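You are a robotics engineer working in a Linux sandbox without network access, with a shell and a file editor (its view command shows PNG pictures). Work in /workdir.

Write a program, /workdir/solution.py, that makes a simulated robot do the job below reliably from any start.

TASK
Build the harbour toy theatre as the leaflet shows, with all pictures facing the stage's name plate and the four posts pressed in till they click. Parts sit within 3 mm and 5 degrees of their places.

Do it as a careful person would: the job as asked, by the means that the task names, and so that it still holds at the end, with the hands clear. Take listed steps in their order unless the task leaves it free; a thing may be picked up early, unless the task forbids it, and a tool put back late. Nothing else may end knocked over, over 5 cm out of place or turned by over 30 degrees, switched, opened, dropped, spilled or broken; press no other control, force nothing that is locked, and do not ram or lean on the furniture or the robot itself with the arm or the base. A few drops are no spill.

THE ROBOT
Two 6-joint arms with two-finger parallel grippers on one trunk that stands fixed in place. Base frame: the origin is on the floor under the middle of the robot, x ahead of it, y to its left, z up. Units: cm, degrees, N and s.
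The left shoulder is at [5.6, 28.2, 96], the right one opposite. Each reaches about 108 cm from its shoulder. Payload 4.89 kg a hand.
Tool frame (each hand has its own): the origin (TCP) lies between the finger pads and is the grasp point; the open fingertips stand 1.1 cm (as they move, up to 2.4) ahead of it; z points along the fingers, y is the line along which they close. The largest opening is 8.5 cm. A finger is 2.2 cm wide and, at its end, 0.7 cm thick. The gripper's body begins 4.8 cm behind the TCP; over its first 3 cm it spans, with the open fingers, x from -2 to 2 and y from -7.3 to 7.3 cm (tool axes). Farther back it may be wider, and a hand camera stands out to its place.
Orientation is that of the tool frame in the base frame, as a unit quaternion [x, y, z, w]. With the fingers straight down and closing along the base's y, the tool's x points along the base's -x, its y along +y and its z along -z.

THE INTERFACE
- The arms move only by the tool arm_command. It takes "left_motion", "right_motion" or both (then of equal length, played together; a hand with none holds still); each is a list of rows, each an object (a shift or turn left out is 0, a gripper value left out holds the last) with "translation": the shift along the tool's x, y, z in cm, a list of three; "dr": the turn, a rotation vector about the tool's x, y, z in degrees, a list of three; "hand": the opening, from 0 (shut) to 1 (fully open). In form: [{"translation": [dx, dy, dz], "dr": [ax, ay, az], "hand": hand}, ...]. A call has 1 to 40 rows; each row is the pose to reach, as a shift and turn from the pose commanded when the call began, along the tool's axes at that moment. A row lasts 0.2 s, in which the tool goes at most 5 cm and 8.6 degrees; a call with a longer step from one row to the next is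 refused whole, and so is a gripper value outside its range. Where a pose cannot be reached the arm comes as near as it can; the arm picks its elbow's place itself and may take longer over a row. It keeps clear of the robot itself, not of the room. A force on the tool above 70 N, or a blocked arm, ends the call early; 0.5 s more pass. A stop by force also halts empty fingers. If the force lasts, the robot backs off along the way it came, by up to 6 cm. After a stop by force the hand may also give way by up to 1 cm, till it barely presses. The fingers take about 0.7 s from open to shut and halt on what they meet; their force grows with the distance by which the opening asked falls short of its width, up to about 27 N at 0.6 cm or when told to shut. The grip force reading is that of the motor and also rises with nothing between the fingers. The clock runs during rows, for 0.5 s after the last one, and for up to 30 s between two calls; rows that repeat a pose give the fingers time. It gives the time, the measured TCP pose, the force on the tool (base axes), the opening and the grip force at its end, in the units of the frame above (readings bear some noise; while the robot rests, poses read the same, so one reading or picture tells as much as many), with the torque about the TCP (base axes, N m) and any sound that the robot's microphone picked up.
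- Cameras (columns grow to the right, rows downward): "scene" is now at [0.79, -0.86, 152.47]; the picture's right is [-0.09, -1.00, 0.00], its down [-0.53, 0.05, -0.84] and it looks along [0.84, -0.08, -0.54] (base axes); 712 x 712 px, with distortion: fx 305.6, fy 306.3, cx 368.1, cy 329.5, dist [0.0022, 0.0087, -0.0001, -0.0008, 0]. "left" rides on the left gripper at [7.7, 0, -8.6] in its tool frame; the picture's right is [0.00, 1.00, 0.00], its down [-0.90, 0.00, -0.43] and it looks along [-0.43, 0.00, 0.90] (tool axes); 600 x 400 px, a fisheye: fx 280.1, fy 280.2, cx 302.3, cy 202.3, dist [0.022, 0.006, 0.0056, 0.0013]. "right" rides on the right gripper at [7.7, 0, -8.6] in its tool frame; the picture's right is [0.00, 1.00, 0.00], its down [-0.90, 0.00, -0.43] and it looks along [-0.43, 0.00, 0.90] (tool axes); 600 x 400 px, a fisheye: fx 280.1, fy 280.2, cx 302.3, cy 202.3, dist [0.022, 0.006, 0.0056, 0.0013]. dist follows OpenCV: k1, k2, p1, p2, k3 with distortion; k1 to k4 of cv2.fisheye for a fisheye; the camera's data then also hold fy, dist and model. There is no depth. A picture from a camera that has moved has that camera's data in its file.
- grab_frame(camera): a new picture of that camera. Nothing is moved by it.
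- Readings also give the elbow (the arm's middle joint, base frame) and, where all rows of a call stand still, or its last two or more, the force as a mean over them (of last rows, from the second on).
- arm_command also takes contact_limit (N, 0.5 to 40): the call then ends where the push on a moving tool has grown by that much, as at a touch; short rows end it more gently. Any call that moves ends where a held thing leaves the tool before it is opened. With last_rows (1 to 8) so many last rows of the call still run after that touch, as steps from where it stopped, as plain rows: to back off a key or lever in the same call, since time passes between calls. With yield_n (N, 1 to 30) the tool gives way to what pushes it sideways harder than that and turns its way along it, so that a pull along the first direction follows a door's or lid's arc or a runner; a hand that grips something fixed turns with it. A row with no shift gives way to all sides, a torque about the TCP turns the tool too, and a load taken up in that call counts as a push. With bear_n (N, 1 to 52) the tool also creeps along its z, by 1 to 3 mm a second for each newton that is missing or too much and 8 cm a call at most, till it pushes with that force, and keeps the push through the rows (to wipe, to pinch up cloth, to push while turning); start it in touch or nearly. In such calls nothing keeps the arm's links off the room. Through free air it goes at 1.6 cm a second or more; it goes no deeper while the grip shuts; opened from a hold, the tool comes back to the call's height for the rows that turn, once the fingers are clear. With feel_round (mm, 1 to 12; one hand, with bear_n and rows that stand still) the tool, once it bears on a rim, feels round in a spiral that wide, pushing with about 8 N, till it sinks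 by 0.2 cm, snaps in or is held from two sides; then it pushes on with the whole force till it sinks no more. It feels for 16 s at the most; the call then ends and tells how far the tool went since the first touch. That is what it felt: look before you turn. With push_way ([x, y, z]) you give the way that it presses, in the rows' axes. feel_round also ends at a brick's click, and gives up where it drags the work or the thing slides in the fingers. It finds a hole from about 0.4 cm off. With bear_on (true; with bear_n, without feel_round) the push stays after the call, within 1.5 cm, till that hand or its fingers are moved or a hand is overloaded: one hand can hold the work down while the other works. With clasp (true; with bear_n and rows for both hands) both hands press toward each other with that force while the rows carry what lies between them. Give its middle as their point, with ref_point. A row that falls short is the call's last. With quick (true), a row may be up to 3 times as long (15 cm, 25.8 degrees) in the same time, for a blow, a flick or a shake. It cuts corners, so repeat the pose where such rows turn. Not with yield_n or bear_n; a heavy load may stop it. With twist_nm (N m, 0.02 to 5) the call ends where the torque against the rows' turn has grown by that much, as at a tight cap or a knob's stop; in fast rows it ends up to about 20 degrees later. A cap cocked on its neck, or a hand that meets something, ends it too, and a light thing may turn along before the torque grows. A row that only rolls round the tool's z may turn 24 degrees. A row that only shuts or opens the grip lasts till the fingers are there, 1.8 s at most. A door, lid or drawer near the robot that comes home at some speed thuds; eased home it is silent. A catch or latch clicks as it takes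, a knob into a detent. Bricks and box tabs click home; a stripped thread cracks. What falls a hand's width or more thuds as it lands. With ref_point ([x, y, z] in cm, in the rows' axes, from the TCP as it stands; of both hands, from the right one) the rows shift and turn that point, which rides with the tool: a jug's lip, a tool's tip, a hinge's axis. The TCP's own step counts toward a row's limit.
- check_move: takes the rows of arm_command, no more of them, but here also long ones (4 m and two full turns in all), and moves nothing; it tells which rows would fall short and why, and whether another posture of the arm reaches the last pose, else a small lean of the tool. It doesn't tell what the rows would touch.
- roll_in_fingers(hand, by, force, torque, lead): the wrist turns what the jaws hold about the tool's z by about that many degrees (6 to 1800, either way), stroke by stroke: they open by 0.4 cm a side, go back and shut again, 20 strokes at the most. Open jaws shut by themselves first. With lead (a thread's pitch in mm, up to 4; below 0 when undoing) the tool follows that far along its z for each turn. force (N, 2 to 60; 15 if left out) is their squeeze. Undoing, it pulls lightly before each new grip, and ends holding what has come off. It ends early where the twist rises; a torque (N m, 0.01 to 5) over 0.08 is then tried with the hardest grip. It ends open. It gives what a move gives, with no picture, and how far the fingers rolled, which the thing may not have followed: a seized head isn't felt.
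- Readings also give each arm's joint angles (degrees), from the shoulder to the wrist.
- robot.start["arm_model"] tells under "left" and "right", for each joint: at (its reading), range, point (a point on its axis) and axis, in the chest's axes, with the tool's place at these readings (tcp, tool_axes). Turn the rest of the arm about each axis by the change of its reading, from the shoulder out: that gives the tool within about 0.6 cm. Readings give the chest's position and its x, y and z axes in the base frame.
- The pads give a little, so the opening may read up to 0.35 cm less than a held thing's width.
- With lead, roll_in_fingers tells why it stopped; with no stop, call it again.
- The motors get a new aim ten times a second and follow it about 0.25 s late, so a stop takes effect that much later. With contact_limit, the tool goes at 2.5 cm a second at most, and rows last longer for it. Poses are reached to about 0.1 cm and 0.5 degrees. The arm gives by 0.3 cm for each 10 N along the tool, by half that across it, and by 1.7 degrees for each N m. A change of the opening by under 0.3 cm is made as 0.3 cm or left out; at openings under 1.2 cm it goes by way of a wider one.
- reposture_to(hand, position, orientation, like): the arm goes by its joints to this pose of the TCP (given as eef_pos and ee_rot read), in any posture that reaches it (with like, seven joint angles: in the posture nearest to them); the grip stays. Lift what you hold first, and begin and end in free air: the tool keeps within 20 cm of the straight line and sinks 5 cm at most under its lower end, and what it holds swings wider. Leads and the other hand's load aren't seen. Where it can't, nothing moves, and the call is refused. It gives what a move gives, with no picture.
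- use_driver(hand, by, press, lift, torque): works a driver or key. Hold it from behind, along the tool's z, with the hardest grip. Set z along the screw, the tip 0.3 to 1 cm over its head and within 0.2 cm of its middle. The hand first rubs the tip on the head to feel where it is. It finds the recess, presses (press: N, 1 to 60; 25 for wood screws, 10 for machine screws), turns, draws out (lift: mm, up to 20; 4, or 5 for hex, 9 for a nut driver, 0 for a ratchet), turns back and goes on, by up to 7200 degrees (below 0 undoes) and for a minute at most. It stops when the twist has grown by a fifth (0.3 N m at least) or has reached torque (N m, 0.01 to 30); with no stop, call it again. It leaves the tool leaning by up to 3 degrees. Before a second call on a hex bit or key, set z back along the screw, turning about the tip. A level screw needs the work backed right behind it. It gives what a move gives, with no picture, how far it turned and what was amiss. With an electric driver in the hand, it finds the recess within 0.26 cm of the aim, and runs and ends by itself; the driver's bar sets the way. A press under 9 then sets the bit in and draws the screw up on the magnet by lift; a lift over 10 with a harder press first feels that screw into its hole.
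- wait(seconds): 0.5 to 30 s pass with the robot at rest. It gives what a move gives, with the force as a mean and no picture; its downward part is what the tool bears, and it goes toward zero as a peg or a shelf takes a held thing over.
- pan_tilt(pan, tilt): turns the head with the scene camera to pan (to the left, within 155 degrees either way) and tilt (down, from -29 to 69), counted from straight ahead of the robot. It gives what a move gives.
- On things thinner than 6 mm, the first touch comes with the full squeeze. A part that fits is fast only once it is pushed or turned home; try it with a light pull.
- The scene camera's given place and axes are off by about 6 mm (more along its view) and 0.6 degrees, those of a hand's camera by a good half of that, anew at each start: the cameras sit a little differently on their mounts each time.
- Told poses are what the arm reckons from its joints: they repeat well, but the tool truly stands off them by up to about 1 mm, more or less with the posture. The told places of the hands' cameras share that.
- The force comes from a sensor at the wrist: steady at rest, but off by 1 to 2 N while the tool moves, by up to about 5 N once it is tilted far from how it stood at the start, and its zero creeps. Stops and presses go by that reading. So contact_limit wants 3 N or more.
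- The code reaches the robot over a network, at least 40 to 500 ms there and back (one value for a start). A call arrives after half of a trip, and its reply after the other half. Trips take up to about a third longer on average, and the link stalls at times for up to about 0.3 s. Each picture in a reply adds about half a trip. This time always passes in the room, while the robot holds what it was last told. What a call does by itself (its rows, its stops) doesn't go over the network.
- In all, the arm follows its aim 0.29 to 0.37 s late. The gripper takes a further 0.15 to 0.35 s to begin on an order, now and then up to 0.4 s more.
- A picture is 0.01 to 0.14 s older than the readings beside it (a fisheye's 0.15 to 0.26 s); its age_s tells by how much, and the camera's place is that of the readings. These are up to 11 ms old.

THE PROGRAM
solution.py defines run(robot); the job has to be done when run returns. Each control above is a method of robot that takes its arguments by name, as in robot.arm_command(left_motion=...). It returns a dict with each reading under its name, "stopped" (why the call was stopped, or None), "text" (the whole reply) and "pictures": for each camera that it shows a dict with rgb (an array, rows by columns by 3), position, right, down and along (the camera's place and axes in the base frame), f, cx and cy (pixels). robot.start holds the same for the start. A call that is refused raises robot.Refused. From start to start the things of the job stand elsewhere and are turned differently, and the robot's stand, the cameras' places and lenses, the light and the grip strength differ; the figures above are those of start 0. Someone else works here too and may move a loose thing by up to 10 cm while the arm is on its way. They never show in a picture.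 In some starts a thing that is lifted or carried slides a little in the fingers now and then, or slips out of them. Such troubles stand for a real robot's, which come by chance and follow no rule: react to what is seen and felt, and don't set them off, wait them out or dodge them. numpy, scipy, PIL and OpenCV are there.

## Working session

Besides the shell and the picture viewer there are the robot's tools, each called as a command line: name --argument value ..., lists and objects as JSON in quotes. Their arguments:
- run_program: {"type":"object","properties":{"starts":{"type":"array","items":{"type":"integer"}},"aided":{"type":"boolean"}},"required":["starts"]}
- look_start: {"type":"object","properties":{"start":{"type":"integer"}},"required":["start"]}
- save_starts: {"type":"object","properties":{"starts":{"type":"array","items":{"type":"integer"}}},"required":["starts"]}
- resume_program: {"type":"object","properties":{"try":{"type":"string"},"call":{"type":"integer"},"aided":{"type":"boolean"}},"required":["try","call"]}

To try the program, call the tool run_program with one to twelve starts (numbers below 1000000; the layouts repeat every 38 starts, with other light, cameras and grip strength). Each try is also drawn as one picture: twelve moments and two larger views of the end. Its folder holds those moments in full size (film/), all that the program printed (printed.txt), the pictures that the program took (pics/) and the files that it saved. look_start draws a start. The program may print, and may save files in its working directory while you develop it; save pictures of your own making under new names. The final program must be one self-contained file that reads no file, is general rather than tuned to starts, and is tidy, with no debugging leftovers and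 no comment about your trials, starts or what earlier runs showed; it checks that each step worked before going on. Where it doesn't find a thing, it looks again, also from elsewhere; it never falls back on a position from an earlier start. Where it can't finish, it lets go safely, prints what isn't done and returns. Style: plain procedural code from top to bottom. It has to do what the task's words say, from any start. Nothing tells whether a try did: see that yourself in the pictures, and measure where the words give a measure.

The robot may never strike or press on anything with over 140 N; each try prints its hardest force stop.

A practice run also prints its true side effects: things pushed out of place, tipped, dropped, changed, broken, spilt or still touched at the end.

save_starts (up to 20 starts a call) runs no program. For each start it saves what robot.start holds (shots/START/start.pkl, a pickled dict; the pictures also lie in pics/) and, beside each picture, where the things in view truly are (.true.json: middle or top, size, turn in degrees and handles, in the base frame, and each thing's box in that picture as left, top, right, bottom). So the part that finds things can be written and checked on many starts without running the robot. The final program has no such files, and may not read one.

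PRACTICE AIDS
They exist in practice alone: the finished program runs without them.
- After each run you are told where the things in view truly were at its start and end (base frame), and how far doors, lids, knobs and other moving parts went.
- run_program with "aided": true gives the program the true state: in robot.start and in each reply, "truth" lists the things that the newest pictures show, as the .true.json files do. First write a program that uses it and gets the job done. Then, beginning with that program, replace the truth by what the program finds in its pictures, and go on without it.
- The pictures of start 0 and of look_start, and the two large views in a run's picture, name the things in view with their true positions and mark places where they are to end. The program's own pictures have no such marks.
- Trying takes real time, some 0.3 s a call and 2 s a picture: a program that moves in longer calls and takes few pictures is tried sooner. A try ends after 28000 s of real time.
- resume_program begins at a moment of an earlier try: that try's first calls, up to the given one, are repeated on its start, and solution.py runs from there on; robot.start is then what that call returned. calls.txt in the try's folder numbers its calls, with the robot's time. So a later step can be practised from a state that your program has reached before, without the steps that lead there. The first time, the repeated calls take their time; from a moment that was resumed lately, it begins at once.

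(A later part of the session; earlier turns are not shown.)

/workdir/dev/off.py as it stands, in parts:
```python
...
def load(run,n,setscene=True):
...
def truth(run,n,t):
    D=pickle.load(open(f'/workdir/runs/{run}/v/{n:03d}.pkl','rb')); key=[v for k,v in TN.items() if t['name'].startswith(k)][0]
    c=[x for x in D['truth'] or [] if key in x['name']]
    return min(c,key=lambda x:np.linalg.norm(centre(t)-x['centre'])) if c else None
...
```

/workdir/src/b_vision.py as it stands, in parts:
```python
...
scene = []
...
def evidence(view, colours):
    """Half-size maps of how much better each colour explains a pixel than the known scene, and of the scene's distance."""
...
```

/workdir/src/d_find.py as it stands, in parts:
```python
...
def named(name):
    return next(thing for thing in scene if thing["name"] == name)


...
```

run_program --starts '[13,12,15,18]' --aided true

```text
start 13: the program ran to its end; ended at 1333 s after 536 calls; force stops 0; side effects: none; picture: runs/020_start13/film.png
truly, at the start (base frame, cm): toy theatre stage middle [84.2, -8.2, 75.0], turned -30.0 degrees; low wave flat middle [80.6, 19.9, 76.8], turned -97.0 degrees; sailing boat flat middle [87.5, 19.1, 80.5], turned -97.0 degrees; high wave flat middle [77.1, 20.3, 78.0], turned -97.0 degrees; harbour houses flat middle [84.0, 19.5, 79.9], turned -97.0 degrees; lighthouse hill flat middle [91.0, 18.7, 81.7], turned -97.0 degrees; night sky flat middle [94.5, 18.3, 82.4], turned -97.0 degrees; blue side rail middle [81.8, -37.1, 74.8], turned -92.0 degrees; blue side rail middle [86.8, -41.2, 74.8], turned -90.0 degrees; plain back beam middle [91.8, -39.3, 74.8], turned -91.0 degrees; sunburst front beam middle [96.8, -39.4, 76.6], turned -91.0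 degrees; red theatre post middle [76.6, -30.0, 83.7], turned -91.0 degrees; red theatre post middle [76.5, -36.0, 83.7], turned -91.0 degrees; red theatre post middle [76.3, -42.0, 83.7], turned -91.0 degrees; red theatre post middle [76.2, -48.0, 83.7], turned -91.0 degrees; theatre frame tray middle [86.4, -39.2, 74.8], turned -91.0 degrees
truly, at the end (base frame, cm): toy theatre stage middle [64.3, -3.6, 75.0], turned -28.0 degrees; low wave flat middle [61.9, -8.2, 77.0], turned -28.0 degrees; sailing boat flat middle [62.9, -6.4, 80.7], turned -28.0 degrees; high wave flat middle [63.8, -4.5, 78.2], turned -28.0 degrees; harbour houses flat middle [64.8, -2.7, 80.1], turned -28.0 degrees; lighthouse hill flat middle [65.8, -0.8, 81.9], turned -28.0 degrees; night sky flat middle [66.8, 1.0, 82.6], turned -28.0 degrees; blue side rail middle [55.1, 1.2, 91.5], turned 62.0 degrees; blue side rail middle [73.6, -8.6, 91.5], turned 62.0 degrees; plain back beam middle [67.2, 1.5, 92.4], turned -28.0 degrees; sunburst front beam middle [61.6, -8.7, 94.2], turned -28.0 degrees; red theatre post middle [57.8, 6.4, 84.1], turned -40.0 degrees; red theatre post middle [52.3, -3.8, 84.1], turned -41.0 degrees; red theatre post middle [76.3, -3.4, 84.1], turned 152.0 degrees; red theatre post middle [70.9, -13.7, 84.1], turned 138.0 degrees
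[ 68] stage [ 64.28  -3.03  75.84 -28.63]
[536] DONE

start 12: the program ran to its end; ended at 1331 s after 534 calls; force stops 2, the hardest at 84 N; side effects: none; picture: runs/020_start12/film.png
truly, at the start (base frame, cm): toy theatre stage middle [78.8, -1.0, 75.0], turned 138.0 degrees; low wave flat middle [80.7, 26.2, 76.8], turned -87.0 degrees; sailing boat flat middle [87.7, 26.5, 80.5], turned -87.0 degrees; high wave flat middle [77.2, 26.1, 78.0], turned -87.0 degrees; harbour houses flat middle [84.2, 26.4, 79.9], turned -87.0 degrees; lighthouse hill flat middle [91.2, 26.7, 81.7], turned -87.0 degrees; night sky flat middle [94.7, 26.8, 82.4], turned -87.0 degrees; blue side rail middle [81.9, -31.5, 74.8], turned -91.0 degrees; blue side rail middle [86.9, -35.5, 74.8], turned -89.0 degrees; plain back beam middle [91.9, -33.5, 74.8], turned -90.0 degrees; sunburst front beam middle [96.9, -33.5, 76.6], turned -90.0 degrees; red theatre post middle [76.5, -24.5, 83.7], turned -90.0 degrees; red theatre post middle [76.5, -30.5, 83.7], turned -90.0 degrees; red theatre post middle [76.5, -36.5, 83.7], turned -90.0 degrees; red theatre post middle [76.5, -42.5, 83.7], turned -90.0 degrees; theatre frame tray middle [86.5, -33.5, 74.8], turned -90.0 degrees
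truly, at the end (base frame, cm): toy theatre stage middle [64.4, -2.2, 75.0], turned 138.0 degrees; low wave flat middle [67.9, 1.7, 77.0], turned 139.0 degrees; sailing boat flat middle [66.7, 0.3, 80.7], turned 138.0 degrees; high wave flat middle [65.0, -1.4, 78.2], turned 138.0 degrees; harbour houses flat middle [63.5, -3.2, 80.2], turned 138.0 degrees; lighthouse hill flat middle [62.3, -4.6, 81.9], turned 138.0 degrees; night sky flat middle [60.6, -6.5, 82.6], turned 138.0 degrees; blue side rail middle [72.3, -9.2, 91.5], turned 49.0 degrees; blue side rail middle [65.6, -0.9, 77.0], turned 138.0 degrees; plain back beam middle [91.9, -33.5, 74.8], turned -90.0 degrees; sunburst front beam middle [96.9, -33.5, 76.6], turned -90.0 degrees; red theatre post middle [60.4, 9.1, 84.1], turned -42.0 degrees; red theatre post middle [52.7, 0.4, 84.1], turned -42.0 degrees; red theatre post middle [76.1, -4.9, 84.1], turned 139.0 degrees; red theatre post middle [68.4, -13.6, 84.1], turned 139.0 degrees
[ 67] stage [ 64.43  -2.46  75.99 137.48]
the right arm fell short of [57.  5. 99.]: stopped in row 28 (left hand): the force on the tool passed its limit at 77 N (the readings are from after the stop) (hand on the other arm); the commanded pose is now the measured one; trying the rail 2 again
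the left arm can't reach [123.  11. 103.]; trying the rail 2 again
the left arm can't reach [122.  16. 102.]; trying the rail 2 again
the left arm can't reach [122.  16. 102.]; trying the rail 2 again
the left arm can't reach [122.  16. 102.]; trying the rail 2 again
the left arm can't reach [122.  16. 102.]; trying the rail 2 again
[531] Trouble("the rail 2 can't be set in its place")

start 15: the program ran to its end; ended at 1177 s after 520 calls; force stops 0; side effects: none; picture: runs/020_start15/film.png
truly, at the start (base frame, cm): toy theatre stage middle [85.5, -4.7, 75.0], turned -180.0 degrees; low wave flat middle [85.2, 26.5, 76.8], turned -86.0 degrees; sailing boat flat middle [92.2, 27.0, 80.5], turned -86.0 degrees; high wave flat middle [81.8, 26.3, 78.0], turned -86.0 degrees; harbour houses flat middle [88.7, 26.8, 79.9], turned -86.0 degrees; lighthouse hill flat middle [95.7, 27.2, 81.7], turned -86.0 degrees; night sky flat middle [99.2, 27.4, 82.4], turned -86.0 degrees; blue side rail middle [85.7, -33.1, 74.8], turned 87.0 degrees; blue side rail middle [92.1, -28.5, 74.8], turned 91.0 degrees; plain back beam middle [97.0, -33.3, 74.8], turned -88.0 degrees; sunburst front beam middle [102.0, -33.1, 76.6], turned -88.0 degrees; red theatre post middle [81.3, -24.7, 83.7], turned -88.0 degrees; red theatre post middle [81.5, -30.7, 83.7], turned -88.0 degrees; red theatre post middle [81.7, -36.7, 83.7], turned -88.0 degrees; red theatre post middle [81.8, -42.7, 83.7], turned -88.0 degrees; scenery holder middle [90.5, 26.9, 74.9], turned -86.0 degrees
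truly, at the end (base frame, cm): toy theatre stage middle [64.2, -3.1, 75.0], turned 180.0 degrees; low wave flat middle [64.2, 2.1, 77.0], turned -180.0 degrees; sailing boat flat middle [64.1, 0.0, 80.7], turned 180.0 degrees; high wave flat middle [64.2, -2.1, 78.2], turned 180.0 degrees; harbour houses flat middle [64.2, -4.2, 80.1], turned -180.0 degrees; lighthouse hill flat middle [64.1, -6.3, 81.9], turned 180.0 degrees; night sky flat middle [64.2, -8.4, 82.6], turned 180.0 degrees; blue side rail middle [74.6, -3.2, 91.5], turned -90.0 degrees; blue side rail middle [53.6, -3.1, 91.5], turned -90.0 degrees; plain back beam middle [64.1, -8.9, 92.4], turned 0.0 degrees; sunburst front beam middle [64.2, 2.7, 94.2], turned 180.0 degrees; red theatre post middle [53.7, 2.7, 84.1], turned -10.0 degrees; red theatre post middle [53.7, -8.9, 84.1], turned -1.0 degrees; red theatre post middle [74.7, 2.7, 84.1], turned -18.0 degrees; red theatre post middle [74.7, -8.9, 84.1], turned 0.0 degrees
[ 69] stage [  64.12   -3.06   76.   -179.9 ]
[520] DONE

start 18: the program ran to its end; ended at 345 s after 145 calls; force stops 0; side effects: none; picture: runs/020_start18/film.png
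truly, at the start (base frame, cm): toy theatre stage middle [82.8, -2.0, 75.0], turned 4.0 degrees; low wave flat middle [80.1, 24.8, 76.8], turned -88.0 degrees; sailing boat flat middle [87.1, 25.1, 80.5], turned -88.0 degrees; high wave flat middle [76.6, 24.7, 78.0], turned -88.0 degrees; harbour houses flat middle [83.6, 24.9, 79.9], turned -88.0 degrees; lighthouse hill flat middle [90.6, 25.2, 81.7], turned -88.0 degrees; night sky flat middle [94.1, 25.3, 82.4], turned -88.0 degrees; blue side rail middle [81.9, -39.1, 74.8], turned 92.0 degrees; blue side rail middle [86.9, -35.5, 74.8], turned -89.0 degrees; plain back beam middle [91.9, -33.5, 74.8], turned -90.0 degrees; sunburst front beam middle [96.9, -33.5, 76.6], turned -90.0 degrees; red theatre post middle [76.5, -24.5, 83.7], turned -90.0 degrees; red theatre post middle [76.5, -30.5, 83.7], turned -90.0 degrees; red theatre post middle [76.5, -36.5, 83.7], turned -90.0 degrees; red theatre post middle [76.5, -42.5, 83.7], turned -90.0 degrees; scenery holder middle [85.3, 25.0, 74.9], turned -88.0 degrees
truly, at the end (base frame, cm): toy theatre stage middle [64.5, -2.8, 75.0], turned 3.0 degrees; low wave flat middle [80.1, 25.0, 76.8], turned -88.0 degrees; sailing boat flat middle [87.1, 25.1, 80.5], turned -88.0 degrees; high wave flat middle [76.6, 24.7, 78.0], turned -88.0 degrees; harbour houses flat middle [83.6, 24.9, 79.9], turned -88.0 degrees; lighthouse hill flat middle [90.6, 25.2, 81.7], turned -88.0 degrees; night sky flat middle [94.1, 25.3, 82.4], turned -88.0 degrees; blue side rail middle [81.9, -39.1, 74.8], turned 92.0 degrees; blue side rail middle [86.9, -35.5, 74.8], turned -89.0 degrees; plain back beam middle [91.9, -33.5, 74.8], turned -90.0 degrees; sunburst front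 beam middle [96.9, -33.5, 76.6], turned -90.0 degrees; red theatre post middle [76.5, -24.5, 83.7], turned -90.0 degrees; red theatre post middle [76.5, -30.5, 83.7], turned -90.0 degrees; red theatre post middle [76.5, -36.5, 83.7], turned -90.0 degrees; red theatre post middle [76.5, -42.5, 83.7], turned -90.0 degrees
[ 68] stage [64.66 -2.79 76.04  3.18]
the left arm fell short of [80. 29. 90.]: stopped in row 6 (left hand): the held thing left the tool; the commanded pose is now the measured one; trying the low wave again
the left arm can't reach [132.  10. 102.]; trying the low wave again
the left arm can't reach [132.  14. 102.]; trying the low wave again
the left arm can't reach [132.  14. 102.]; trying the low wave again
the left arm can't reach [132.  14. 102.]; trying the low wave again
the left arm can't reach [132.  14. 102.]; trying the low wave again
[142] Trouble("the low wave can't be set in its place")
```

```bash
cd /workdir && ls runs | tail -5 && grep -n -v "align\|search\|refit" runs/020_start18/log.txt | sed -n '/0_install/,$p' | cut -c1-260 | head -90
```

```text
019_start9
020_start12
020_start13
020_start15
020_start18
136:[ 68] CHECKPOINT 0_install time 176.3 cpu 18
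137:[ 69] arm_command l {} [80.31, 29.2, 97.85] F [-0.18, -0.56, 0.69] w 3.04    t 181.2
143:[ 71] arm_command l {'contact_limit': 10} [80.02, 29.11, 82.77] F [-0.04, -0.36, 0.96] w 3.04    t 189.9
149:[ 73] arm_command l {} [80.12, 29.03, 82.18] F [-0.08, -0.17, 0.58] w 3.04    t 192.9
150:[ 74] arm_command l {'contact_limit': 8} [80.04, 29.02, 80.71] F [0.0, 0.4, 0.71] w 3.04    t 194.8
151:[ 75] arm_command l {} [80.04, 29.02, 80.71] F [-0.05, 0.53, 0.71] w 1.52    t 197.1
152:[ 76] arm_command l {'contact_limit': 8} [80.03, 29.09, 79.6] F [0.11, -0.28, 0.56] w 1.52    t 198.8
153:[ 77] arm_command l {} [80.02, 29.1, 79.61] F [-0.21, -0.21, 0.74] w 0.4    t 201.3
154:[ 78] arm_command l {} [80.03, 29.09, 81.6] F [-0.07, -0.42, 0.49] w 0.4    HELD [ 0.1 -0.1 -0.3] tilt 3 t 203.2
155:[ 79] arm_command l {} [79.99, 29.09, 89.96] F [-0.07, -0.24, 0.78] w 0.0 stopped in row 6 (left hand): the held thing left the tool; the commanded p heard: thud  HELD [ -0.   -0.1 -10.3] tilt 0 t 205.2
156:[ 80] arm_command l {} [79.99, 29.09, 89.95] F [0.08, -0.23, 0.6] w 0.99    t 207.1
157:[ 81] arm_command l {} [80.0, 29.09, 93.99] F [0.14, -0.36, 0.72] w 0.99    t 209.0
158:[ 82] arm_command l {} [79.98, 29.08, 96.96] F [-0.07, -0.19, 0.73] w 0.99    t 210.9
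159:[ 83] arm_command l {} [42.02, 55.95, 105.05] F [0.54, -0.69, 0.53] w 8.49    t 216.0
160:[ 84] arm_command r {} [41.77, -55.9, 105.16] F [0.1, -0.01, -0.13] w 8.53    t 217.7
161:[ 85] arm_command r {} [41.77, -55.91, 109.12] F [-0.01, -0.04, -0.34] w 8.53    t 219.6
162:[ 86] arm_command r {} [41.95, -55.91, 105.02] F [0.39, -0.33, 0.09] w 8.53    t 221.5
163:[ 87] arm_command r {} [42.06, -56.01, 105.03] F [0.18, 0.11, 0.41] w 8.53    t 223.2
164:[ 88] arm_command l {} [84.96, 35.71, 102.03] F [0.77, -1.09, 1.14] w 8.49    t 227.9
165:[ 90] arm_command l {} [71.69, 26.93, 103.29] F [-0.06, -0.17, 0.5] w 8.49    t 231.1
166:[ 92] arm_command l {} [79.73, 13.11, 101.95] F [0.52, -0.11, 0.61] w 8.53    t 234.3
175:[ 94] arm_command r {} [41.98, -56.04, 104.96] F [0.11, -0.03, 0.15] w 8.53    t 241.8
176:[ 95] arm_command l {} [81.05, 56.21, 97.47] F [0.14, -0.84, 1.24] w 8.53    t 246.3
177:[ 97] arm_command l {} [72.66, 45.36, 97.14] F [-0.16, 0.04, 0.42] w 8.53    t 249.5
178:[ 99] arm_command l {} [82.02, 35.44, 97.34] F [0.23, 0.14, 0.42] w 8.53    t 252.8
187:[101] arm_command r {} [41.99, -56.0, 105.06] F [0.07, -0.18, 0.14] w 8.53    t 260.1
188:[102] arm_command l {} [93.73, 25.43, 101.89] F [0.08, -0.91, 0.75] w 8.49    t 264.4
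189:[104] arm_command l {} [79.72, 17.7, 103.32] F [-0.32, -0.22, 0.34] w 8.49    t 267.4
190:[106] arm_command l {} [86.41, 3.31, 101.91] F [-0.4, 0.12, 0.32] w 8.49    t 270.6
199:[108] arm_command r {} [42.0, -56.01, 104.93] F [-0.12, 0.14, 0.13] w 8.53    t 277.8
200:[109] arm_command l {} [86.41, 3.3, 101.92] F [-0.09, 0.0, 0.07] w 8.49    t 279.5
201:[110] arm_command l {} [85.35, 1.94, 105.57] F [-0.06, -0.2, 0.13] w 8.53    t 281.4
202:[111] arm_command l {} [42.08, 55.94, 104.91] F [-0.16, -0.57, 0.92] w 8.49    t 287.7
203:[112] arm_command r {} [42.0, -56.01, 104.93] F [0.38, -0.01, 0.3] w 8.53    t 289.4
204:[113] arm_command r {} [42.0, -55.96, 108.96] F [0.08, 0.23, -0.26] w 8.53    t 291.3
205:[114] arm_command r {} [42.08, -55.97, 104.99] F [0.46, -0.19, 0.15] w 8.53    t 293.2
206:[115] arm_command r {} [41.98, -56.06, 105.02] F [0.36, -0.15, 0.52] w 8.53    t 294.9
207:[116] arm_command l {} [42.08, 55.94, 104.9] F [0.0, -0.69, 0.88] w 8.53    t 296.6
208:[117] arm_command l {} [42.09, 55.93, 108.84] F [0.04, -0.35, 1.11] w 8.53    t 298.5
209:[118] arm_command l {} [41.98, 56.04, 105.04] F [0.21, -0.28, 0.87] w 8.49    t 300.4
210:[119] arm_command r {} [41.98, -56.06, 105.02] F [0.36, -0.18, 0.53] w 8.53    t 302.1
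211:[120] arm_command r {} [41.97, -56.03, 109.04] F [0.07, 0.09, -0.11] w 8.53    t 303.9
212:[121] arm_command r {} [41.98, -55.95, 104.96] F [0.44, -0.39, -0.07] w 8.53    t 305.9
213:[122] arm_command r {} [42.0, -56.05, 105.03] F [0.5, 0.06, 0.12] w 8.53    t 307.5
214:[123] arm_command l {} [41.99, 56.03, 105.04] F [0.08, -0.46, 1.02] w 8.49    t 309.2
215:[124] arm_command l {} [42.01, 56.0, 109.05] F [0.46, -0.3, 0.78] w 8.53    t 311.1
216:[125] arm_command l {} [41.94, 56.01, 104.98] F [0.07, -0.12, 0.75] w 8.49    t 313.0
217:[126] arm_command r {} [42.0, -56.05, 105.03] F [0.54, 0.04, 0.2] w 8.53    t 314.7
218:[127] arm_command r {} [41.98, -56.06, 109.05] F [0.46, -0.07, 0.01] w 8.53    t 316.6
219:[128] arm_command r {} [42.04, -55.96, 104.98] F [0.45, -0.47, 0.16] w 8.53    t 318.5
220:[129] arm_command r {} [41.95, -56.02, 104.98] F [0.22, -0.18, 0.52] w 8.53    t 320.4
221:[130] arm_command l {} [41.94, 56.0, 104.98] F [-0.12, -0.28, 0.94] w 8.49    t 322.1
222:[131] arm_command l {} [41.94, 56.02, 108.97] F [0.02, -0.36, 0.6] w 8.53    t 324.3
223:[132] arm_command l {} [42.01, 56.0, 105.05] F [0.06, 0.02, 0.6] w 8.49    t 326.1
224:[133] arm_command r {} [41.96, -56.03, 104.98] F [0.33, -0.01, 0.35] w 8.53    t 327.8
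225:[134] arm_command r {} [41.92, -56.05, 108.99] F [0.23, -0.09, -0.17] w 8.53    t 329.7
226:[135] arm_command r {} [42.02, -56.0, 105.0] F [0.33, -0.14, 0.39] w 8.53    t 331.6
227:[136] arm_command r {} [42.01, -55.99, 105.0] F [0.24, 0.05, 0.42] w 8.53    t 333.3
228:[137] arm_command l {} [42.01, 55.99, 105.06] F [-0.25, -0.19, 0.93] w 8.49    t 335.0
229:[138] arm_command l {} [42.0, 56.0, 109.03] F [-0.26, -0.98, 0.97] w 8.53    t 336.9
230:[139] arm_command l {} [42.01, 56.0, 105.0] F [0.27, -0.39, 0.35] w 8.49    t 338.8
231:[140] arm_command r {} [42.01, -55.99, 105.0] F [0.29, 0.03, 0.33] w 8.53    t 340.5
232:[141] arm_command r {} [42.0, -55.98, 108.96] F [0.11, -0.01, -0.02] w 8.53    t 342.4
233:[142] arm_command r {} [42.01, -55.97, 105.03] F [0.6, -0.11, 0.28] w 8.53    t 344.3
234:[142] Traceback (most recent call last):
235:  File "solution.py", line 1663, in run
236:    checkpoint(f'{i}_{f.__name__}',i); f(*a)
237:                                       ~^^^^
238:  File "solution.py", line 1482, in install
239:    raise Trouble(f"the {name} can't be set in its place")
240:<run_path>.Trouble: the low wave can't be set in its place
241:
242:[142] Trouble("the low wave can't be set in its place")
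```

```bash
cd /workdir && grep -n -v "align\|search" runs/020_start12/log.txt | sed -n '/rail 2/,$p' | cut -c1-260 | head -10; ls runs/020_start12/ck; grep -v "align\|search" runs/020_start12/log.txt | awk -F'[][]' '$2+0>=440' | cut -c1-250 | head -120
```

```text
36:[  6] refit ('REFIT', 'rail 2', 0.87, [6])
41:[  6] refit ('REFIT', 'tray', 0.77, [6])
46:[  6] refit ('REFIT', 'plain beam', 0.78, [6])
51:[  6] refit ('REFIT', 'tray', 0.78, [6])
56:[  6] refit ('REFIT', 'sunburst beam', 0.61, [6])
57:[  7] arm_command r {} [41.92, -55.88, 104.99] F [0.96, 0.29, 0.25] w 8.5    t 29.8
58:[  8] arm_command l {} [82.47, 26.8, 96.96] F [0.14, 0.73, 0.85] w 8.5    t 34.7
63:[  9] refit ('REFIT', 'holder', 0.62, [9])
64:[ 10] arm_command l {} [75.44, 0.1, 98.56] F [0.2, 0.49, 0.73] w 8.5    t 39.6
69:[ 11] refit ('REFIT', 'stage', 0.9, [11])
067_0_install.pkl
099_1_install.pkl
133_2_install.pkl
165_3_install.pkl
197_4_pull_holder.pkl
207_5_install.pkl
239_6_install.pkl
270_7_return_holder.pkl
270_8_park.pkl
272_9_install.pkl
299_10_install.pkl
325_11_install.pkl
353_12_install.pkl
383_13_park.pkl
384_14_straighten.pkl
389_15_straighten.pkl
395_16_straighten.pkl
401_17_park.pkl
403_18_install.pkl
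429_19_install.pkl
[440] TRUTHMOVE blue side rail [58.6, 3.0, 97.2] 47.0 6 by 19.8
[440] arm_command r {} [58.75, 2.89, 99.15] F [3.4, -2.7, -2.3] w 1.99 stopped in row 28 (left hand): the force on the tool passed its limit at 77 stops so far: 1, the hardest at 77 N  HELD [  0.4 -18.8  -3.9] tilt 0 t 1098.4
[441] arm_command r {} [59.07, -2.62, 100.21] F [4.5, 0.2, -0.5] w 1.99 stopped in row 6 (left hand): the force on the tool passed its limit at 84  stops so far: 2, the hardest at 84 N  HELD [-0.   0.  -0.1] tilt 4 t 1100.3
[442] arm_command l {} [57.89, 3.73, 105.0] F [0.09, -0.6, 4.06] w 8.5  stops so far: 2, the hardest at 84 N  t 1102.0
[443] arm_command l {} [56.24, 5.96, 107.82] F [0.95, 0.61, 3.66] w 8.46  stops so far: 2, the hardest at 84 N  t 1103.9
[444] arm_command l {} [42.03, 55.98, 105.06] F [-0.03, 0.61, 0.05] w 8.46  stops so far: 2, the hardest at 84 N  t 1109.2
[445] TRUTHMOVE blue side rail [65.6, -0.9, 77.0] 138.0 90 by 27.0
[445] arm_command r {} [58.95, -2.6, 100.21] F [0.73, -0.34, -0.71] w 3.0  heard: thud | stops so far: 2, the hardest at 84 N  t 1111.4
[446] arm_command r {} [59.26, -2.52, 104.2] F [1.37, -0.34, -0.19] w 3.0  stops so far: 2, the hardest at 84 N  t 1113.3
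[447] arm_command r {} [41.96, -55.97, 105.0] F [1.4, 0.12, -1.12] w 8.5  stops so far: 2, the hardest at 84 N  t 1118.6
[448] arm_command l {} [42.02, 56.09, 104.94] F [0.18, 0.44, 0.27] w 8.46  stops so far: 2, the hardest at 84 N  t 1120.3
[449] arm_command r {} [53.73, 7.97, 101.93] F [3.41, 0.01, -0.25] w 8.5  stops so far: 2, the hardest at 84 N  t 1126.2
[451] arm_command r {} [51.87, -7.92, 103.27] F [1.37, 0.56, -0.66] w 8.5  stops so far: 2, the hardest at 84 N  t 1129.6
[453] arm_command r {} [67.59, -10.8, 101.95] F [-0.75, 0.38, -0.33] w 8.5  stops so far: 2, the hardest at 84 N  t 1132.9
[455] arm_command r {} [42.09, -55.96, 105.19] F [2.08, -0.13, -0.72] w 8.5  stops so far: 2, the hardest at 84 N  t 1142.3
[456] arm_command l {} [88.09, 23.48, 111.36] F [0.31, 0.63, 1.73] w 8.46  stops so far: 2, the hardest at 84 N  t 1147.7
[458] arm_command l {} [79.09, 18.7, 113.11] F [0.69, 1.21, 2.41] w 8.46  stops so far: 2, the hardest at 84 N  t 1151.0
[460] arm_command l {} [83.72, 9.34, 111.33] F [-0.36, 1.35, 0.25] w 8.46  stops so far: 2, the hardest at 84 N  t 1154.3
[462] arm_command l {} [41.98, 55.99, 105.27] F [0.26, 0.71, -0.07] w 8.46  stops so far: 2, the hardest at 84 N  t 1164.7
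[463] arm_command r {} [54.56, -3.72, 101.95] F [3.27, -0.36, -0.66] w 8.5  stops so far: 2, the hardest at 84 N  t 1169.8
[465] arm_command r {} [50.26, -19.02, 103.22] F [1.76, 0.41, -0.81] w 8.5  stops so far: 2, the hardest at 84 N  t 1173.1
[467] arm_command r {} [65.32, -24.31, 101.94] F [0.22, 0.5, -0.79] w 8.5  stops so far: 2, the hardest at 84 N  t 1176.5
[469] arm_command r {} [42.07, -56.07, 105.01] F [1.47, -0.23, -1.08] w 8.5  stops so far: 2, the hardest at 84 N  t 1185.3
[470] arm_command l {} [89.42, 11.94, 110.84] F [0.65, 0.41, 1.99] w 8.46  stops so far: 2, the hardest at 84 N  t 1191.3
[472] arm_command l {} [79.52, 8.06, 112.55] F [0.84, 1.2, 2.47] w 8.46  stops so far: 2, the hardest at 84 N  t 1194.4
[474] arm_command l {} [83.02, -1.91, 110.74] F [-0.38, 1.51, 1.33] w 8.46  stops so far: 2, the hardest at 84 N  t 1197.5
[476] arm_command r {} [42.05, -55.99, 104.99] F [1.25, 0.62, -1.12] w 8.5  stops so far: 2, the hardest at 84 N  t 1204.2
[477] arm_command l {} [65.32, 24.39, 102.03] F [0.71, -0.15, 1.12] w 8.46  stops so far: 2, the hardest at 84 N  t 1208.0
[479] arm_command l {} [50.19, 19.0, 103.26] F [0.87, 1.22, 2.49] w 8.46  stops so far: 2, the hardest at 84 N  t 1211.3
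[481] arm_command l {} [54.54, 3.63, 101.96] F [0.01, 1.4, 0.33] w 8.46  stops so far: 2, the hardest at 84 N  t 1214.6
[483] arm_command l {} [41.96, 55.97, 105.22] F [0.34, 0.43, 0.21] w 8.46  stops so far: 2, the hardest at 84 N  t 1225.5
[484] arm_command r {} [63.09, 8.07, 97.43] F [3.56, -0.16, -0.32] w 8.5  stops so far: 2, the hardest at 84 N  t 1231.7
[486] arm_command r {} [61.44, -4.74, 97.19] F [1.39, 0.02, -0.55] w 8.5  stops so far: 2, the hardest at 84 N  t 1235.0
[488] arm_command r {} [73.95, -8.33, 97.45] F [0.62, 0.23, -0.77] w 8.5  stops so far: 2, the hardest at 84 N  t 1238.3
[490] arm_command l {} [41.96, 55.98, 104.95] F [-0.01, 0.1, 0.09] w 8.46  stops so far: 2, the hardest at 84 N  t 1245.3
[491] arm_command r {} [86.4, -3.2, 101.94] F [3.07, -0.43, -0.82] w 8.5  stops so far: 2, the hardest at 84 N  t 1249.4
[493] arm_command r {} [79.61, -17.75, 103.25] F [3.13, 0.65, -0.48] w 8.5  stops so far: 2, the hardest at 84 N  t 1252.8
[495] arm_command r {} [93.69, -25.39, 101.89] F [0.25, 0.49, -0.35] w 8.5  stops so far: 2, the hardest at 84 N  t 1256.1
[497] arm_command r {} [42.14, -56.15, 105.05] F [2.03, -0.34, -1.39] w 8.5  stops so far: 2, the hardest at 84 N  t 1266.6
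[498] arm_command l {} [41.96, 55.97, 104.95] F [0.3, 0.31, 0.18] w 8.46  stops so far: 2, the hardest at 84 N  t 1268.4
[499] arm_command l {} [41.99, 55.99, 108.96] F [0.14, 0.3, -0.15] w 8.46  stops so far: 2, the hardest at 84 N  t 1270.3
[500] arm_command l {} [42.04, 55.98, 104.97] F [0.31, 0.68, 0.38] w 8.46  stops so far: 2, the hardest at 84 N  t 1272.2
[501] arm_command r {} [42.14, -56.15, 105.04] F [2.16, -0.32, -1.69] w 8.5  stops so far: 2, the hardest at 84 N  t 1273.9
[502] arm_command r {} [42.14, -56.17, 109.01] F [1.51, 0.1, -1.2] w 8.5  stops so far: 2, the hardest at 84 N  t 1275.8
[503] arm_command r {} [41.94, -56.0, 105.03] F [2.13, -0.18, -0.96] w 8.5  stops so far: 2, the hardest at 84 N  t 1277.8
[504] arm_command r {} [42.06, -56.0, 104.95] F [1.81, -0.03, -0.68] w 8.5  stops so far: 2, the hardest at 84 N  t 1279.5
[505] arm_command l {} [42.04, 55.99, 104.97] F [0.23, 0.55, 0.69] w 8.46  stops so far: 2, the hardest at 84 N  t 1281.2
[506] arm_command l {} [42.04, 56.0, 109.01] F [0.33, 0.31, 0.49] w 8.46  stops so far: 2, the hardest at 84 N  t 1283.1
[507] arm_command l {} [41.91, 56.08, 105.01] F [0.48, 0.58, 0.17] w 8.46  stops so far: 2, the hardest at 84 N  t 1285.0
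[508] arm_command r {} [42.06, -56.0, 104.95] F [1.83, -0.06, -0.72] w 8.5  stops so far: 2, the hardest at 84 N  t 1286.8
[509] arm_command r {} [42.04, -56.02, 108.93] F [1.86, -0.2, -0.69] w 8.5  stops so far: 2, the hardest at 84 N  t 1288.7
[510] arm_command r {} [42.04, -56.02, 105.02] F [1.93, -0.33, -0.59] w 8.5  stops so far: 2, the hardest at 84 N  t 1290.6
[511] arm_command r {} [41.91, -55.99, 105.05] F [2.07, -0.44, -0.64] w 8.5  stops so far: 2, the hardest at 84 N  t 1292.3
[512] arm_command l {} [41.91, 56.08, 105.01] F [0.29, 0.38, 0.27] w 8.46  stops so far: 2, the hardest at 84 N  t 1294.1
[513] arm_command l {} [41.94, 56.04, 108.96] F [0.23, 0.38, -0.15] w 8.46  stops so far: 2, the hardest at 84 N  t 1296.0
[514] arm_command l {} [42.01, 56.0, 105.03] F [0.34, 0.49, 0.74] w 8.46  stops so far: 2, the hardest at 84 N  t 1298.0
[515] arm_command r {} [41.91, -55.99, 105.05] F [2.1, -0.45, -0.63] w 8.5  stops so far: 2, the hardest at 84 N  t 1299.7
[516] arm_command r {} [41.92, -55.99, 109.02] F [1.75, -0.13, -1.45] w 8.5  stops so far: 2, the hardest at 84 N  t 1301.6
[517] arm_command r {} [42.05, -55.99, 105.02] F [1.85, -0.02, -0.72] w 8.5  stops so far: 2, the hardest at 84 N  t 1303.5
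[518] arm_command r {} [42.05, -55.99, 105.03] F [1.67, 0.13, -0.48] w 8.5  stops so far: 2, the hardest at 84 N  t 1305.3
[519] arm_command l {} [42.0, 56.0, 105.03] F [0.23, 0.34, 1.02] w 8.46  stops so far: 2, the hardest at 84 N  t 1307.0
[520] arm_command l {} [42.01, 55.98, 109.0] F [0.15, 0.55, 0.3] w 8.46  stops so far: 2, the hardest at 84 N  t 1308.9
[521] arm_command l {} [42.02, 56.07, 105.07] F [0.91, 0.57, 0.42] w 8.46  stops so far: 2, the hardest at 84 N  t 1310.8
[522] arm_command r {} [42.05, -55.99, 105.03] F [1.71, 0.16, -0.48] w 8.5  stops so far: 2, the hardest at 84 N  t 1312.5
[523] arm_command r {} [41.92, -55.98, 108.95] F [1.85, 0.1, -1.14] w 8.5  stops so far: 2, the hardest at 84 N  t 1314.5
[524] arm_command r {} [42.03, -55.99, 105.06] F [1.36, 0.16, -0.29] w 8.5  stops so far: 2, the hardest at 84 N  t 1316.4
[525] arm_command r {} [42.04, -56.06, 104.99] F [1.74, 0.07, -0.93] w 8.5  stops so far: 2, the hardest at 84 N  t 1318.1
[526] arm_command l {} [42.02, 56.07, 105.07] F [0.93, 0.4, 0.7] w 8.46  stops so far: 2, the hardest at 84 N  t 1319.8
[527] arm_command l {} [42.02, 56.05, 109.0] F [-0.16, 0.36, 0.56] w 8.46  stops so far: 2, the hardest at 84 N  t 1321.8
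[528] arm_command l {} [41.99, 55.99, 105.03] F [0.49, 1.17, 0.63] w 8.46  stops so far: 2, the hardest at 84 N  t 1323.7
[529] arm_command r {} [42.04, -56.06, 104.99] F [1.83, 0.06, -1.06] w 8.5  stops so far: 2, the hardest at 84 N  t 1325.4
[530] arm_command r {} [42.04, -56.05, 108.96] F [2.44, 0.41, -1.2] w 8.5  stops so far: 2, the hardest at 84 N  t 1327.3
[531] arm_command r {} [41.97, -55.96, 105.0] F [2.6, 0.07, -0.91] w 8.5  stops so far: 2, the hardest at 84 N  t 1329.3
[531] Traceback (most recent call last):
[531] Trouble("the rail 2 can't be set in its place")
```

```bash
cd /workdir && sed -n '166,200p' runs/020_start18/log.txt | cut -c1-220; cat dev/core.py | sed -n '/def ortho/,$p'
```

```text
[ 92] arm_command l {} [79.73, 13.11, 101.95] F [0.52, -0.11, 0.61] w 8.53    t 234.3
[ 93] align ([89, 91, 93], [('low wave', ([ 78.92,  43.82,  74.41, 179.62,   2.16,  70.19]))], ([0.18]))
[ 93] align ([89, 91, 93], [('low wave', ([ 78.83,  43.96,  74.74, 178.57,  -1.81,  65.4 ]))], ([0.13]))
[ 93] align ([89, 91, 93], [('low wave', ([ 78.92,  47.98,  75.45,  -0.23,  -0.74, 102.7 ]))], ([0.18]))
[ 93] align ([89, 91, 93], [('low wave', ([ 83.61,  43.81,  74.59, 179.96,   0.28,  62.63]))], ([0.22]))
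[ 93] align ([89, 91, 93], [('low wave', ([ 84.11,  43.8 ,  74.61, 179.89,   0.97,  66.29]))], ([0.23]))
[ 93] align ([89, 91, 93], [('low wave', ([ 81.46,  47.96,  75.41,  -0.58,  -0.65, 105.04]))], ([0.15]))
[ 93] align ([89, 91, 93], [('low wave', ([ 76.76,  46.56,  74.03, 152.59,  -1.13,  72.53]))], ([0.05]))
[ 93] align ([89, 91, 93], [('low wave', ([ 78.62,  45.14,  74.26, 169.31,   2.86,  43.11]))], ([0.1]))
[ 94] arm_command r {} [41.98, -56.04, 104.96] F [0.11, -0.03, 0.15] w 8.53    t 241.8
[ 95] arm_command l {} [81.05, 56.21, 97.47] F [0.14, -0.84, 1.24] w 8.53    t 246.3
[ 97] arm_command l {} [72.66, 45.36, 97.14] F [-0.16, 0.04, 0.42] w 8.53    t 249.5
[ 99] arm_command l {} [82.02, 35.44, 97.34] F [0.23, 0.14, 0.42] w 8.53    t 252.8
[100] align ([96, 98, 100], [('low wave', ([ 78.62,  47.41,  74.17, 149.28,  -4.26,  69.23]))], ([0.03]))
[100] align ([96, 98, 100], [('low wave', ([ 81.11,  43.66,  74.53, 178.22,   4.4 ,  76.32]))], ([0.13]))
[100] align ([96, 98, 100], [('low wave', ([ 79.74,  50.18,  74.66, -33.78,   1.89,  99.18]))], ([0.03]))
[100] align ([96, 98, 100], [('low wave', ([ 76.4 ,  52.63,  76.12, -73.44,  11.42, 107.06]))], ([0.06]))
[100] align ([96, 98, 100], [('low wave', ([ 72.53,  51.9 ,  75.73, 104.64, -14.38,  76.97]))], ([0.04]))
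[100] align ([96, 98, 100], [('low wave', ([ 79.71,  48.33,  75.19,  -5.55,  -7.37, 105.61]))], ([0.07]))
[100] align ([96, 98, 100], [('low wave', ([ 72.78,  54.26,  79.26,  81.04, -25.1 ,  87.18]))], ([0.05]))
[100] align ([96, 98, 100], [('low wave', ([ 72.88,  51.56,  75.41, 104.14,  -3.48,  69.19]))], ([0.05]))
[101] arm_command r {} [41.99, -56.0, 105.06] F [0.07, -0.18, 0.14] w 8.53    t 260.1
[102] arm_command l {} [93.73, 25.43, 101.89] F [0.08, -0.91, 0.75] w 8.49    t 264.4
[104] arm_command l {} [79.72, 17.7, 103.32] F [-0.32, -0.22, 0.34] w 8.49    t 267.4
[106] arm_command l {} [86.41, 3.31, 101.91] F [-0.4, 0.12, 0.32] w 8.49    t 270.6
[107] align ([103, 105, 107], [('low wave', ([124.97,   3.78,  84.32,  84.21,   3.19,  28.49]))], ([0.33]))
[107] align ([103, 105, 107], [('low wave', ([127.86,   3.22,  87.12, -98.  ,  -6.75, 153.58]))], ([0.11]))
[107] align ([103, 105, 107], [('low wave', ([124.37,   4.86,  84.62,  81.06,   4.78,  29.35]))], ([0.32]))
[107] align ([103, 105, 107], [('low wave', ([124.99,   1.88,  84.34,  81.96,   4.41,  23.76]))], ([0.24]))
[107] align ([103, 105, 107], [('low wave', ([126.18,   5.85,  88.  , -95.98,  -6.34, 151.71]))], ([0.1]))
[107] align ([103, 105, 107], [('low wave', ([123.83,   5.39,  84.89,  77.5 ,   6.51,  31.53]))], ([0.31]))
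[107] align ([103, 105, 107], [('low wave', ([ 122.71,    4.  ,   89.97, -102.11,   -9.48,  158.58]))], ([0.09]))
[107] align ([103, 105, 107], [('low wave', ([127.17,   7.91,  87.57, -95.35,  -5.97, 150.4 ]))], ([0.12]))
[108] arm_command r {} [42.0, -56.01, 104.93] F [-0.12, 0.14, 0.13] w 8.53    t 277.8
[109] arm_command l {} [86.41, 3.3, 101.92] F [-0.09, 0.0, 0.07] w 8.49    t 279.5
def ortho(view,M,x0,x1,y0,y1,res=.02,h=0,step=1):
    xs=np.arange(x0,x1,res); ys=np.arange(y1,y0,-res); G=np.stack([*np.meshgrid(xs,ys),np.full((len(ys),len(xs)),h)],-1)
    im=sample(view['image'],project(view,carried(M,G))).clip(0,255).astype(np.uint8); ov=im.copy()
    for x in np.arange(np.ceil(x0),x1,step): cv2.line(ov,(int((x-x0)/res),0),(int((x-x0)/res),len(ys)),(255,255,255),1)
    for y in np.arange(np.ceil(y0),y1,step): cv2.line(ov,(0,int((y1-y)/res)),(len(xs),int((y1-y)/res)),(255,255,255),1)
    im=cv2.addWeighted(im,.75,ov,.25,0)
    for x in np.arange(np.ceil(x0/2)*2,x1,2): cv2.putText(im,f'{x:.0f}',(int((x-x0)/res)-5,len(ys)-3),0,.4,(255,255,0),1)
    for y in np.arange(np.ceil(y0/2)*2,y1,2): cv2.putText(im,f'{y:.0f}',(0,int((y1-y)/res)+4),0,.4,(255,255,0),1)
    return im
```

```bash
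cd /workdir && sed -n '/np.set_printoptions/,/FL={/p' dev/core.py; cat > dev/t13.py <<'EOF'
exec(open('/workdir/dev/off.py').read())
run=sys.argv[1]; ns=[int(a) for a in sys.argv[3:]]
views=[load(run,n) for n in ns]; part=named(sys.argv[2]); print(truth(run,ns[-1],part))
scene[:]=[t for t in scene if t is not part]
cols=np.unique(part['skin'][:,6:],axis=0); rows=[]
for v in views:
    m,d=evidence(v,cols); e=(m.max(0)*(d>0)); e=cv2.resize(e.astype(np.float32),None,fx=2,fy=2,interpolation=0)
    im=np.dstack([(e*100).clip(0,255),np.zeros_like(e),(-e*100).clip(0,255)]).astype(np.uint8)
    rows.append(np.hstack([v['picture']['rgb'],im]))
cv2.imwrite('/workdir/dev/o.png',np.vstack(rows)[...,::-1])
EOF
python3 dev/t13.py 020_start18 'low wave' 89 91 93
```

```text
np.set_printoptions(suppress=True,precision=2,linewidth=200)
def save(f,im): cv2.imwrite(f,np.ascontiguousarray(im[:,:,::-1]))
def render(view,s=2):
    h,w=view['image'].shape[:2]; g=np.stack(np.meshgrid(np.arange(0,w,s),np.arange(0,h,s)),-1).astype(float)
    c=cast(view,g.reshape(-1,2))[1].reshape(g.shape[:2]+(3,))
    return cv2.resize(np.nan_to_num(c).astype(np.uint8),(w,h),interpolation=cv2.INTER_NEAREST)
def overlay(view,groups,z=2,box=None):
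    im=cv2.resize(view['picture']['rgb'],None,fx=z,fy=z,interpolation=cv2.INTER_CUBIC)
    for g in groups:
        l,s,st,w=visible_edges(view,g)
        if not len(l): continue
        F=g[0]['pose']; px,n,_=edge_normals(view,carried(F,l),s@F[:3,:3].T); m,c=match_edges(view,px,n,st,2)
        for p,mm,cc in zip(px,m,c):
            q=((p+.5)*z-.5)*16; cv2.circle(im,(int(q[0]),int(q[1])),16,(0,255,0) if abs(mm)<1 and cc>.5 else (255,255,0) if abs(mm)<1 and cc>0 else (255,0,255),-1,cv2.LINE_AA,4)
    return im if box is None else im[box[1]*z:box[3]*z,box[0]*z:box[2]*z]
FL={'low wave':flat_faces(wavy(3.85,.55,1.45,5.6),(22,100,90)),'sailing boat':boat_faces(),'high wave':flat_faces(wavy(5.55,.6,.75,7,.085),(25,50,125)),
{'name': 'low wave flat', 'centre': [80.1, 25.0, 76.8], 'size': [17.0, 0.4, 4.4], 'yaw': -88.0, 'tilt': 0, 'foot_top_z': [74.6, 79.0]}
```

View /workdir/dev/o.png

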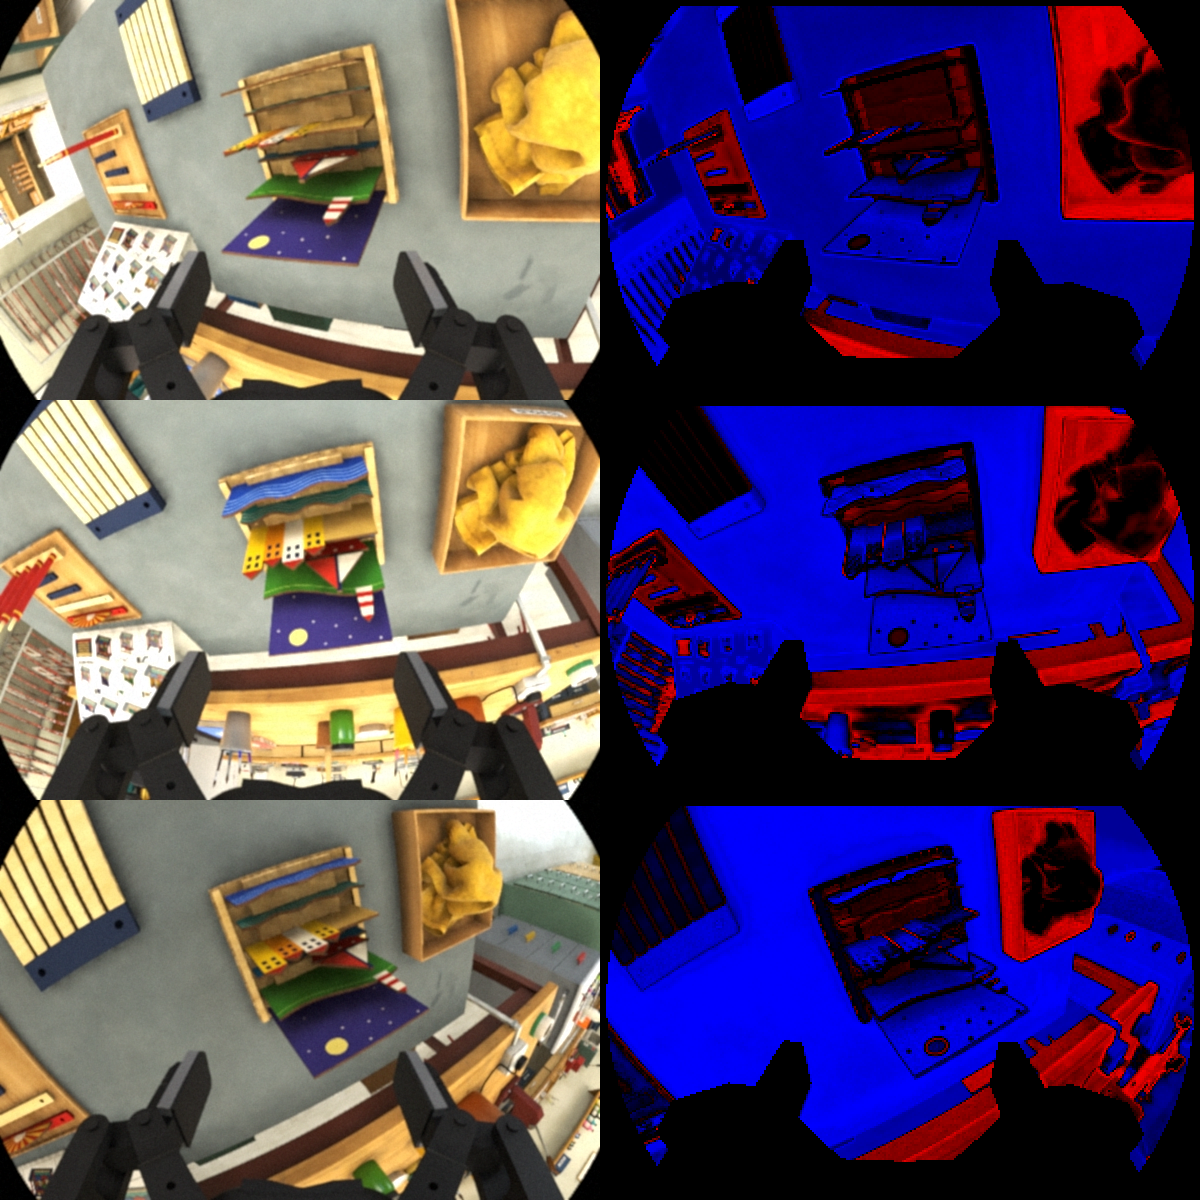

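```bash
cd /workdir && ls shots/0 shots/0/pics; python3 - <<'EOF'
import json,glob,collections
c=collections.Counter()
for s in range(38):
    for f in glob.glob(f'shots/{s}/pics/*scene*.true.json'):
        d=json.load(open(f)); d=d if isinstance(d,list) else d.get('things',d)
        for t in d: c[t['name']]+=1
print(c)
import cv2,numpy as np
ims=[cv2.imread(glob.glob(f'shots/{s}/pics/*scene.png')[0])[200:560,100:640] for s in (0,2,3,7,10,11,15,20,25,30,33,37)]
cv2.imwrite('dev/o.png',np.vstack([np.hstack(ims[i:i+3]) for i in range(0,12,3)]))
EOF
```

```text
shots/0:
pics
start.pkl

shots/0/pics:
000_left.json
000_left.png
000_left.true.json
000_right.json
000_right.png
000_right.true.json
000_scene.json
000_scene.png
000_scene.true.json
Counter({'red theatre post': 152, 'blue side rail': 76, 'toy theatre stage': 38, 'low wave flat': 38, 'sailing boat flat': 38, 'high wave flat': 38, 'harbour houses flat': 38, 'lighthouse hill flat': 38, 'night sky flat': 38, 'plain back beam': 38, 'sunburst front beam': 38, 'scenery holder': 18, 'theatre frame tray': 15})
```

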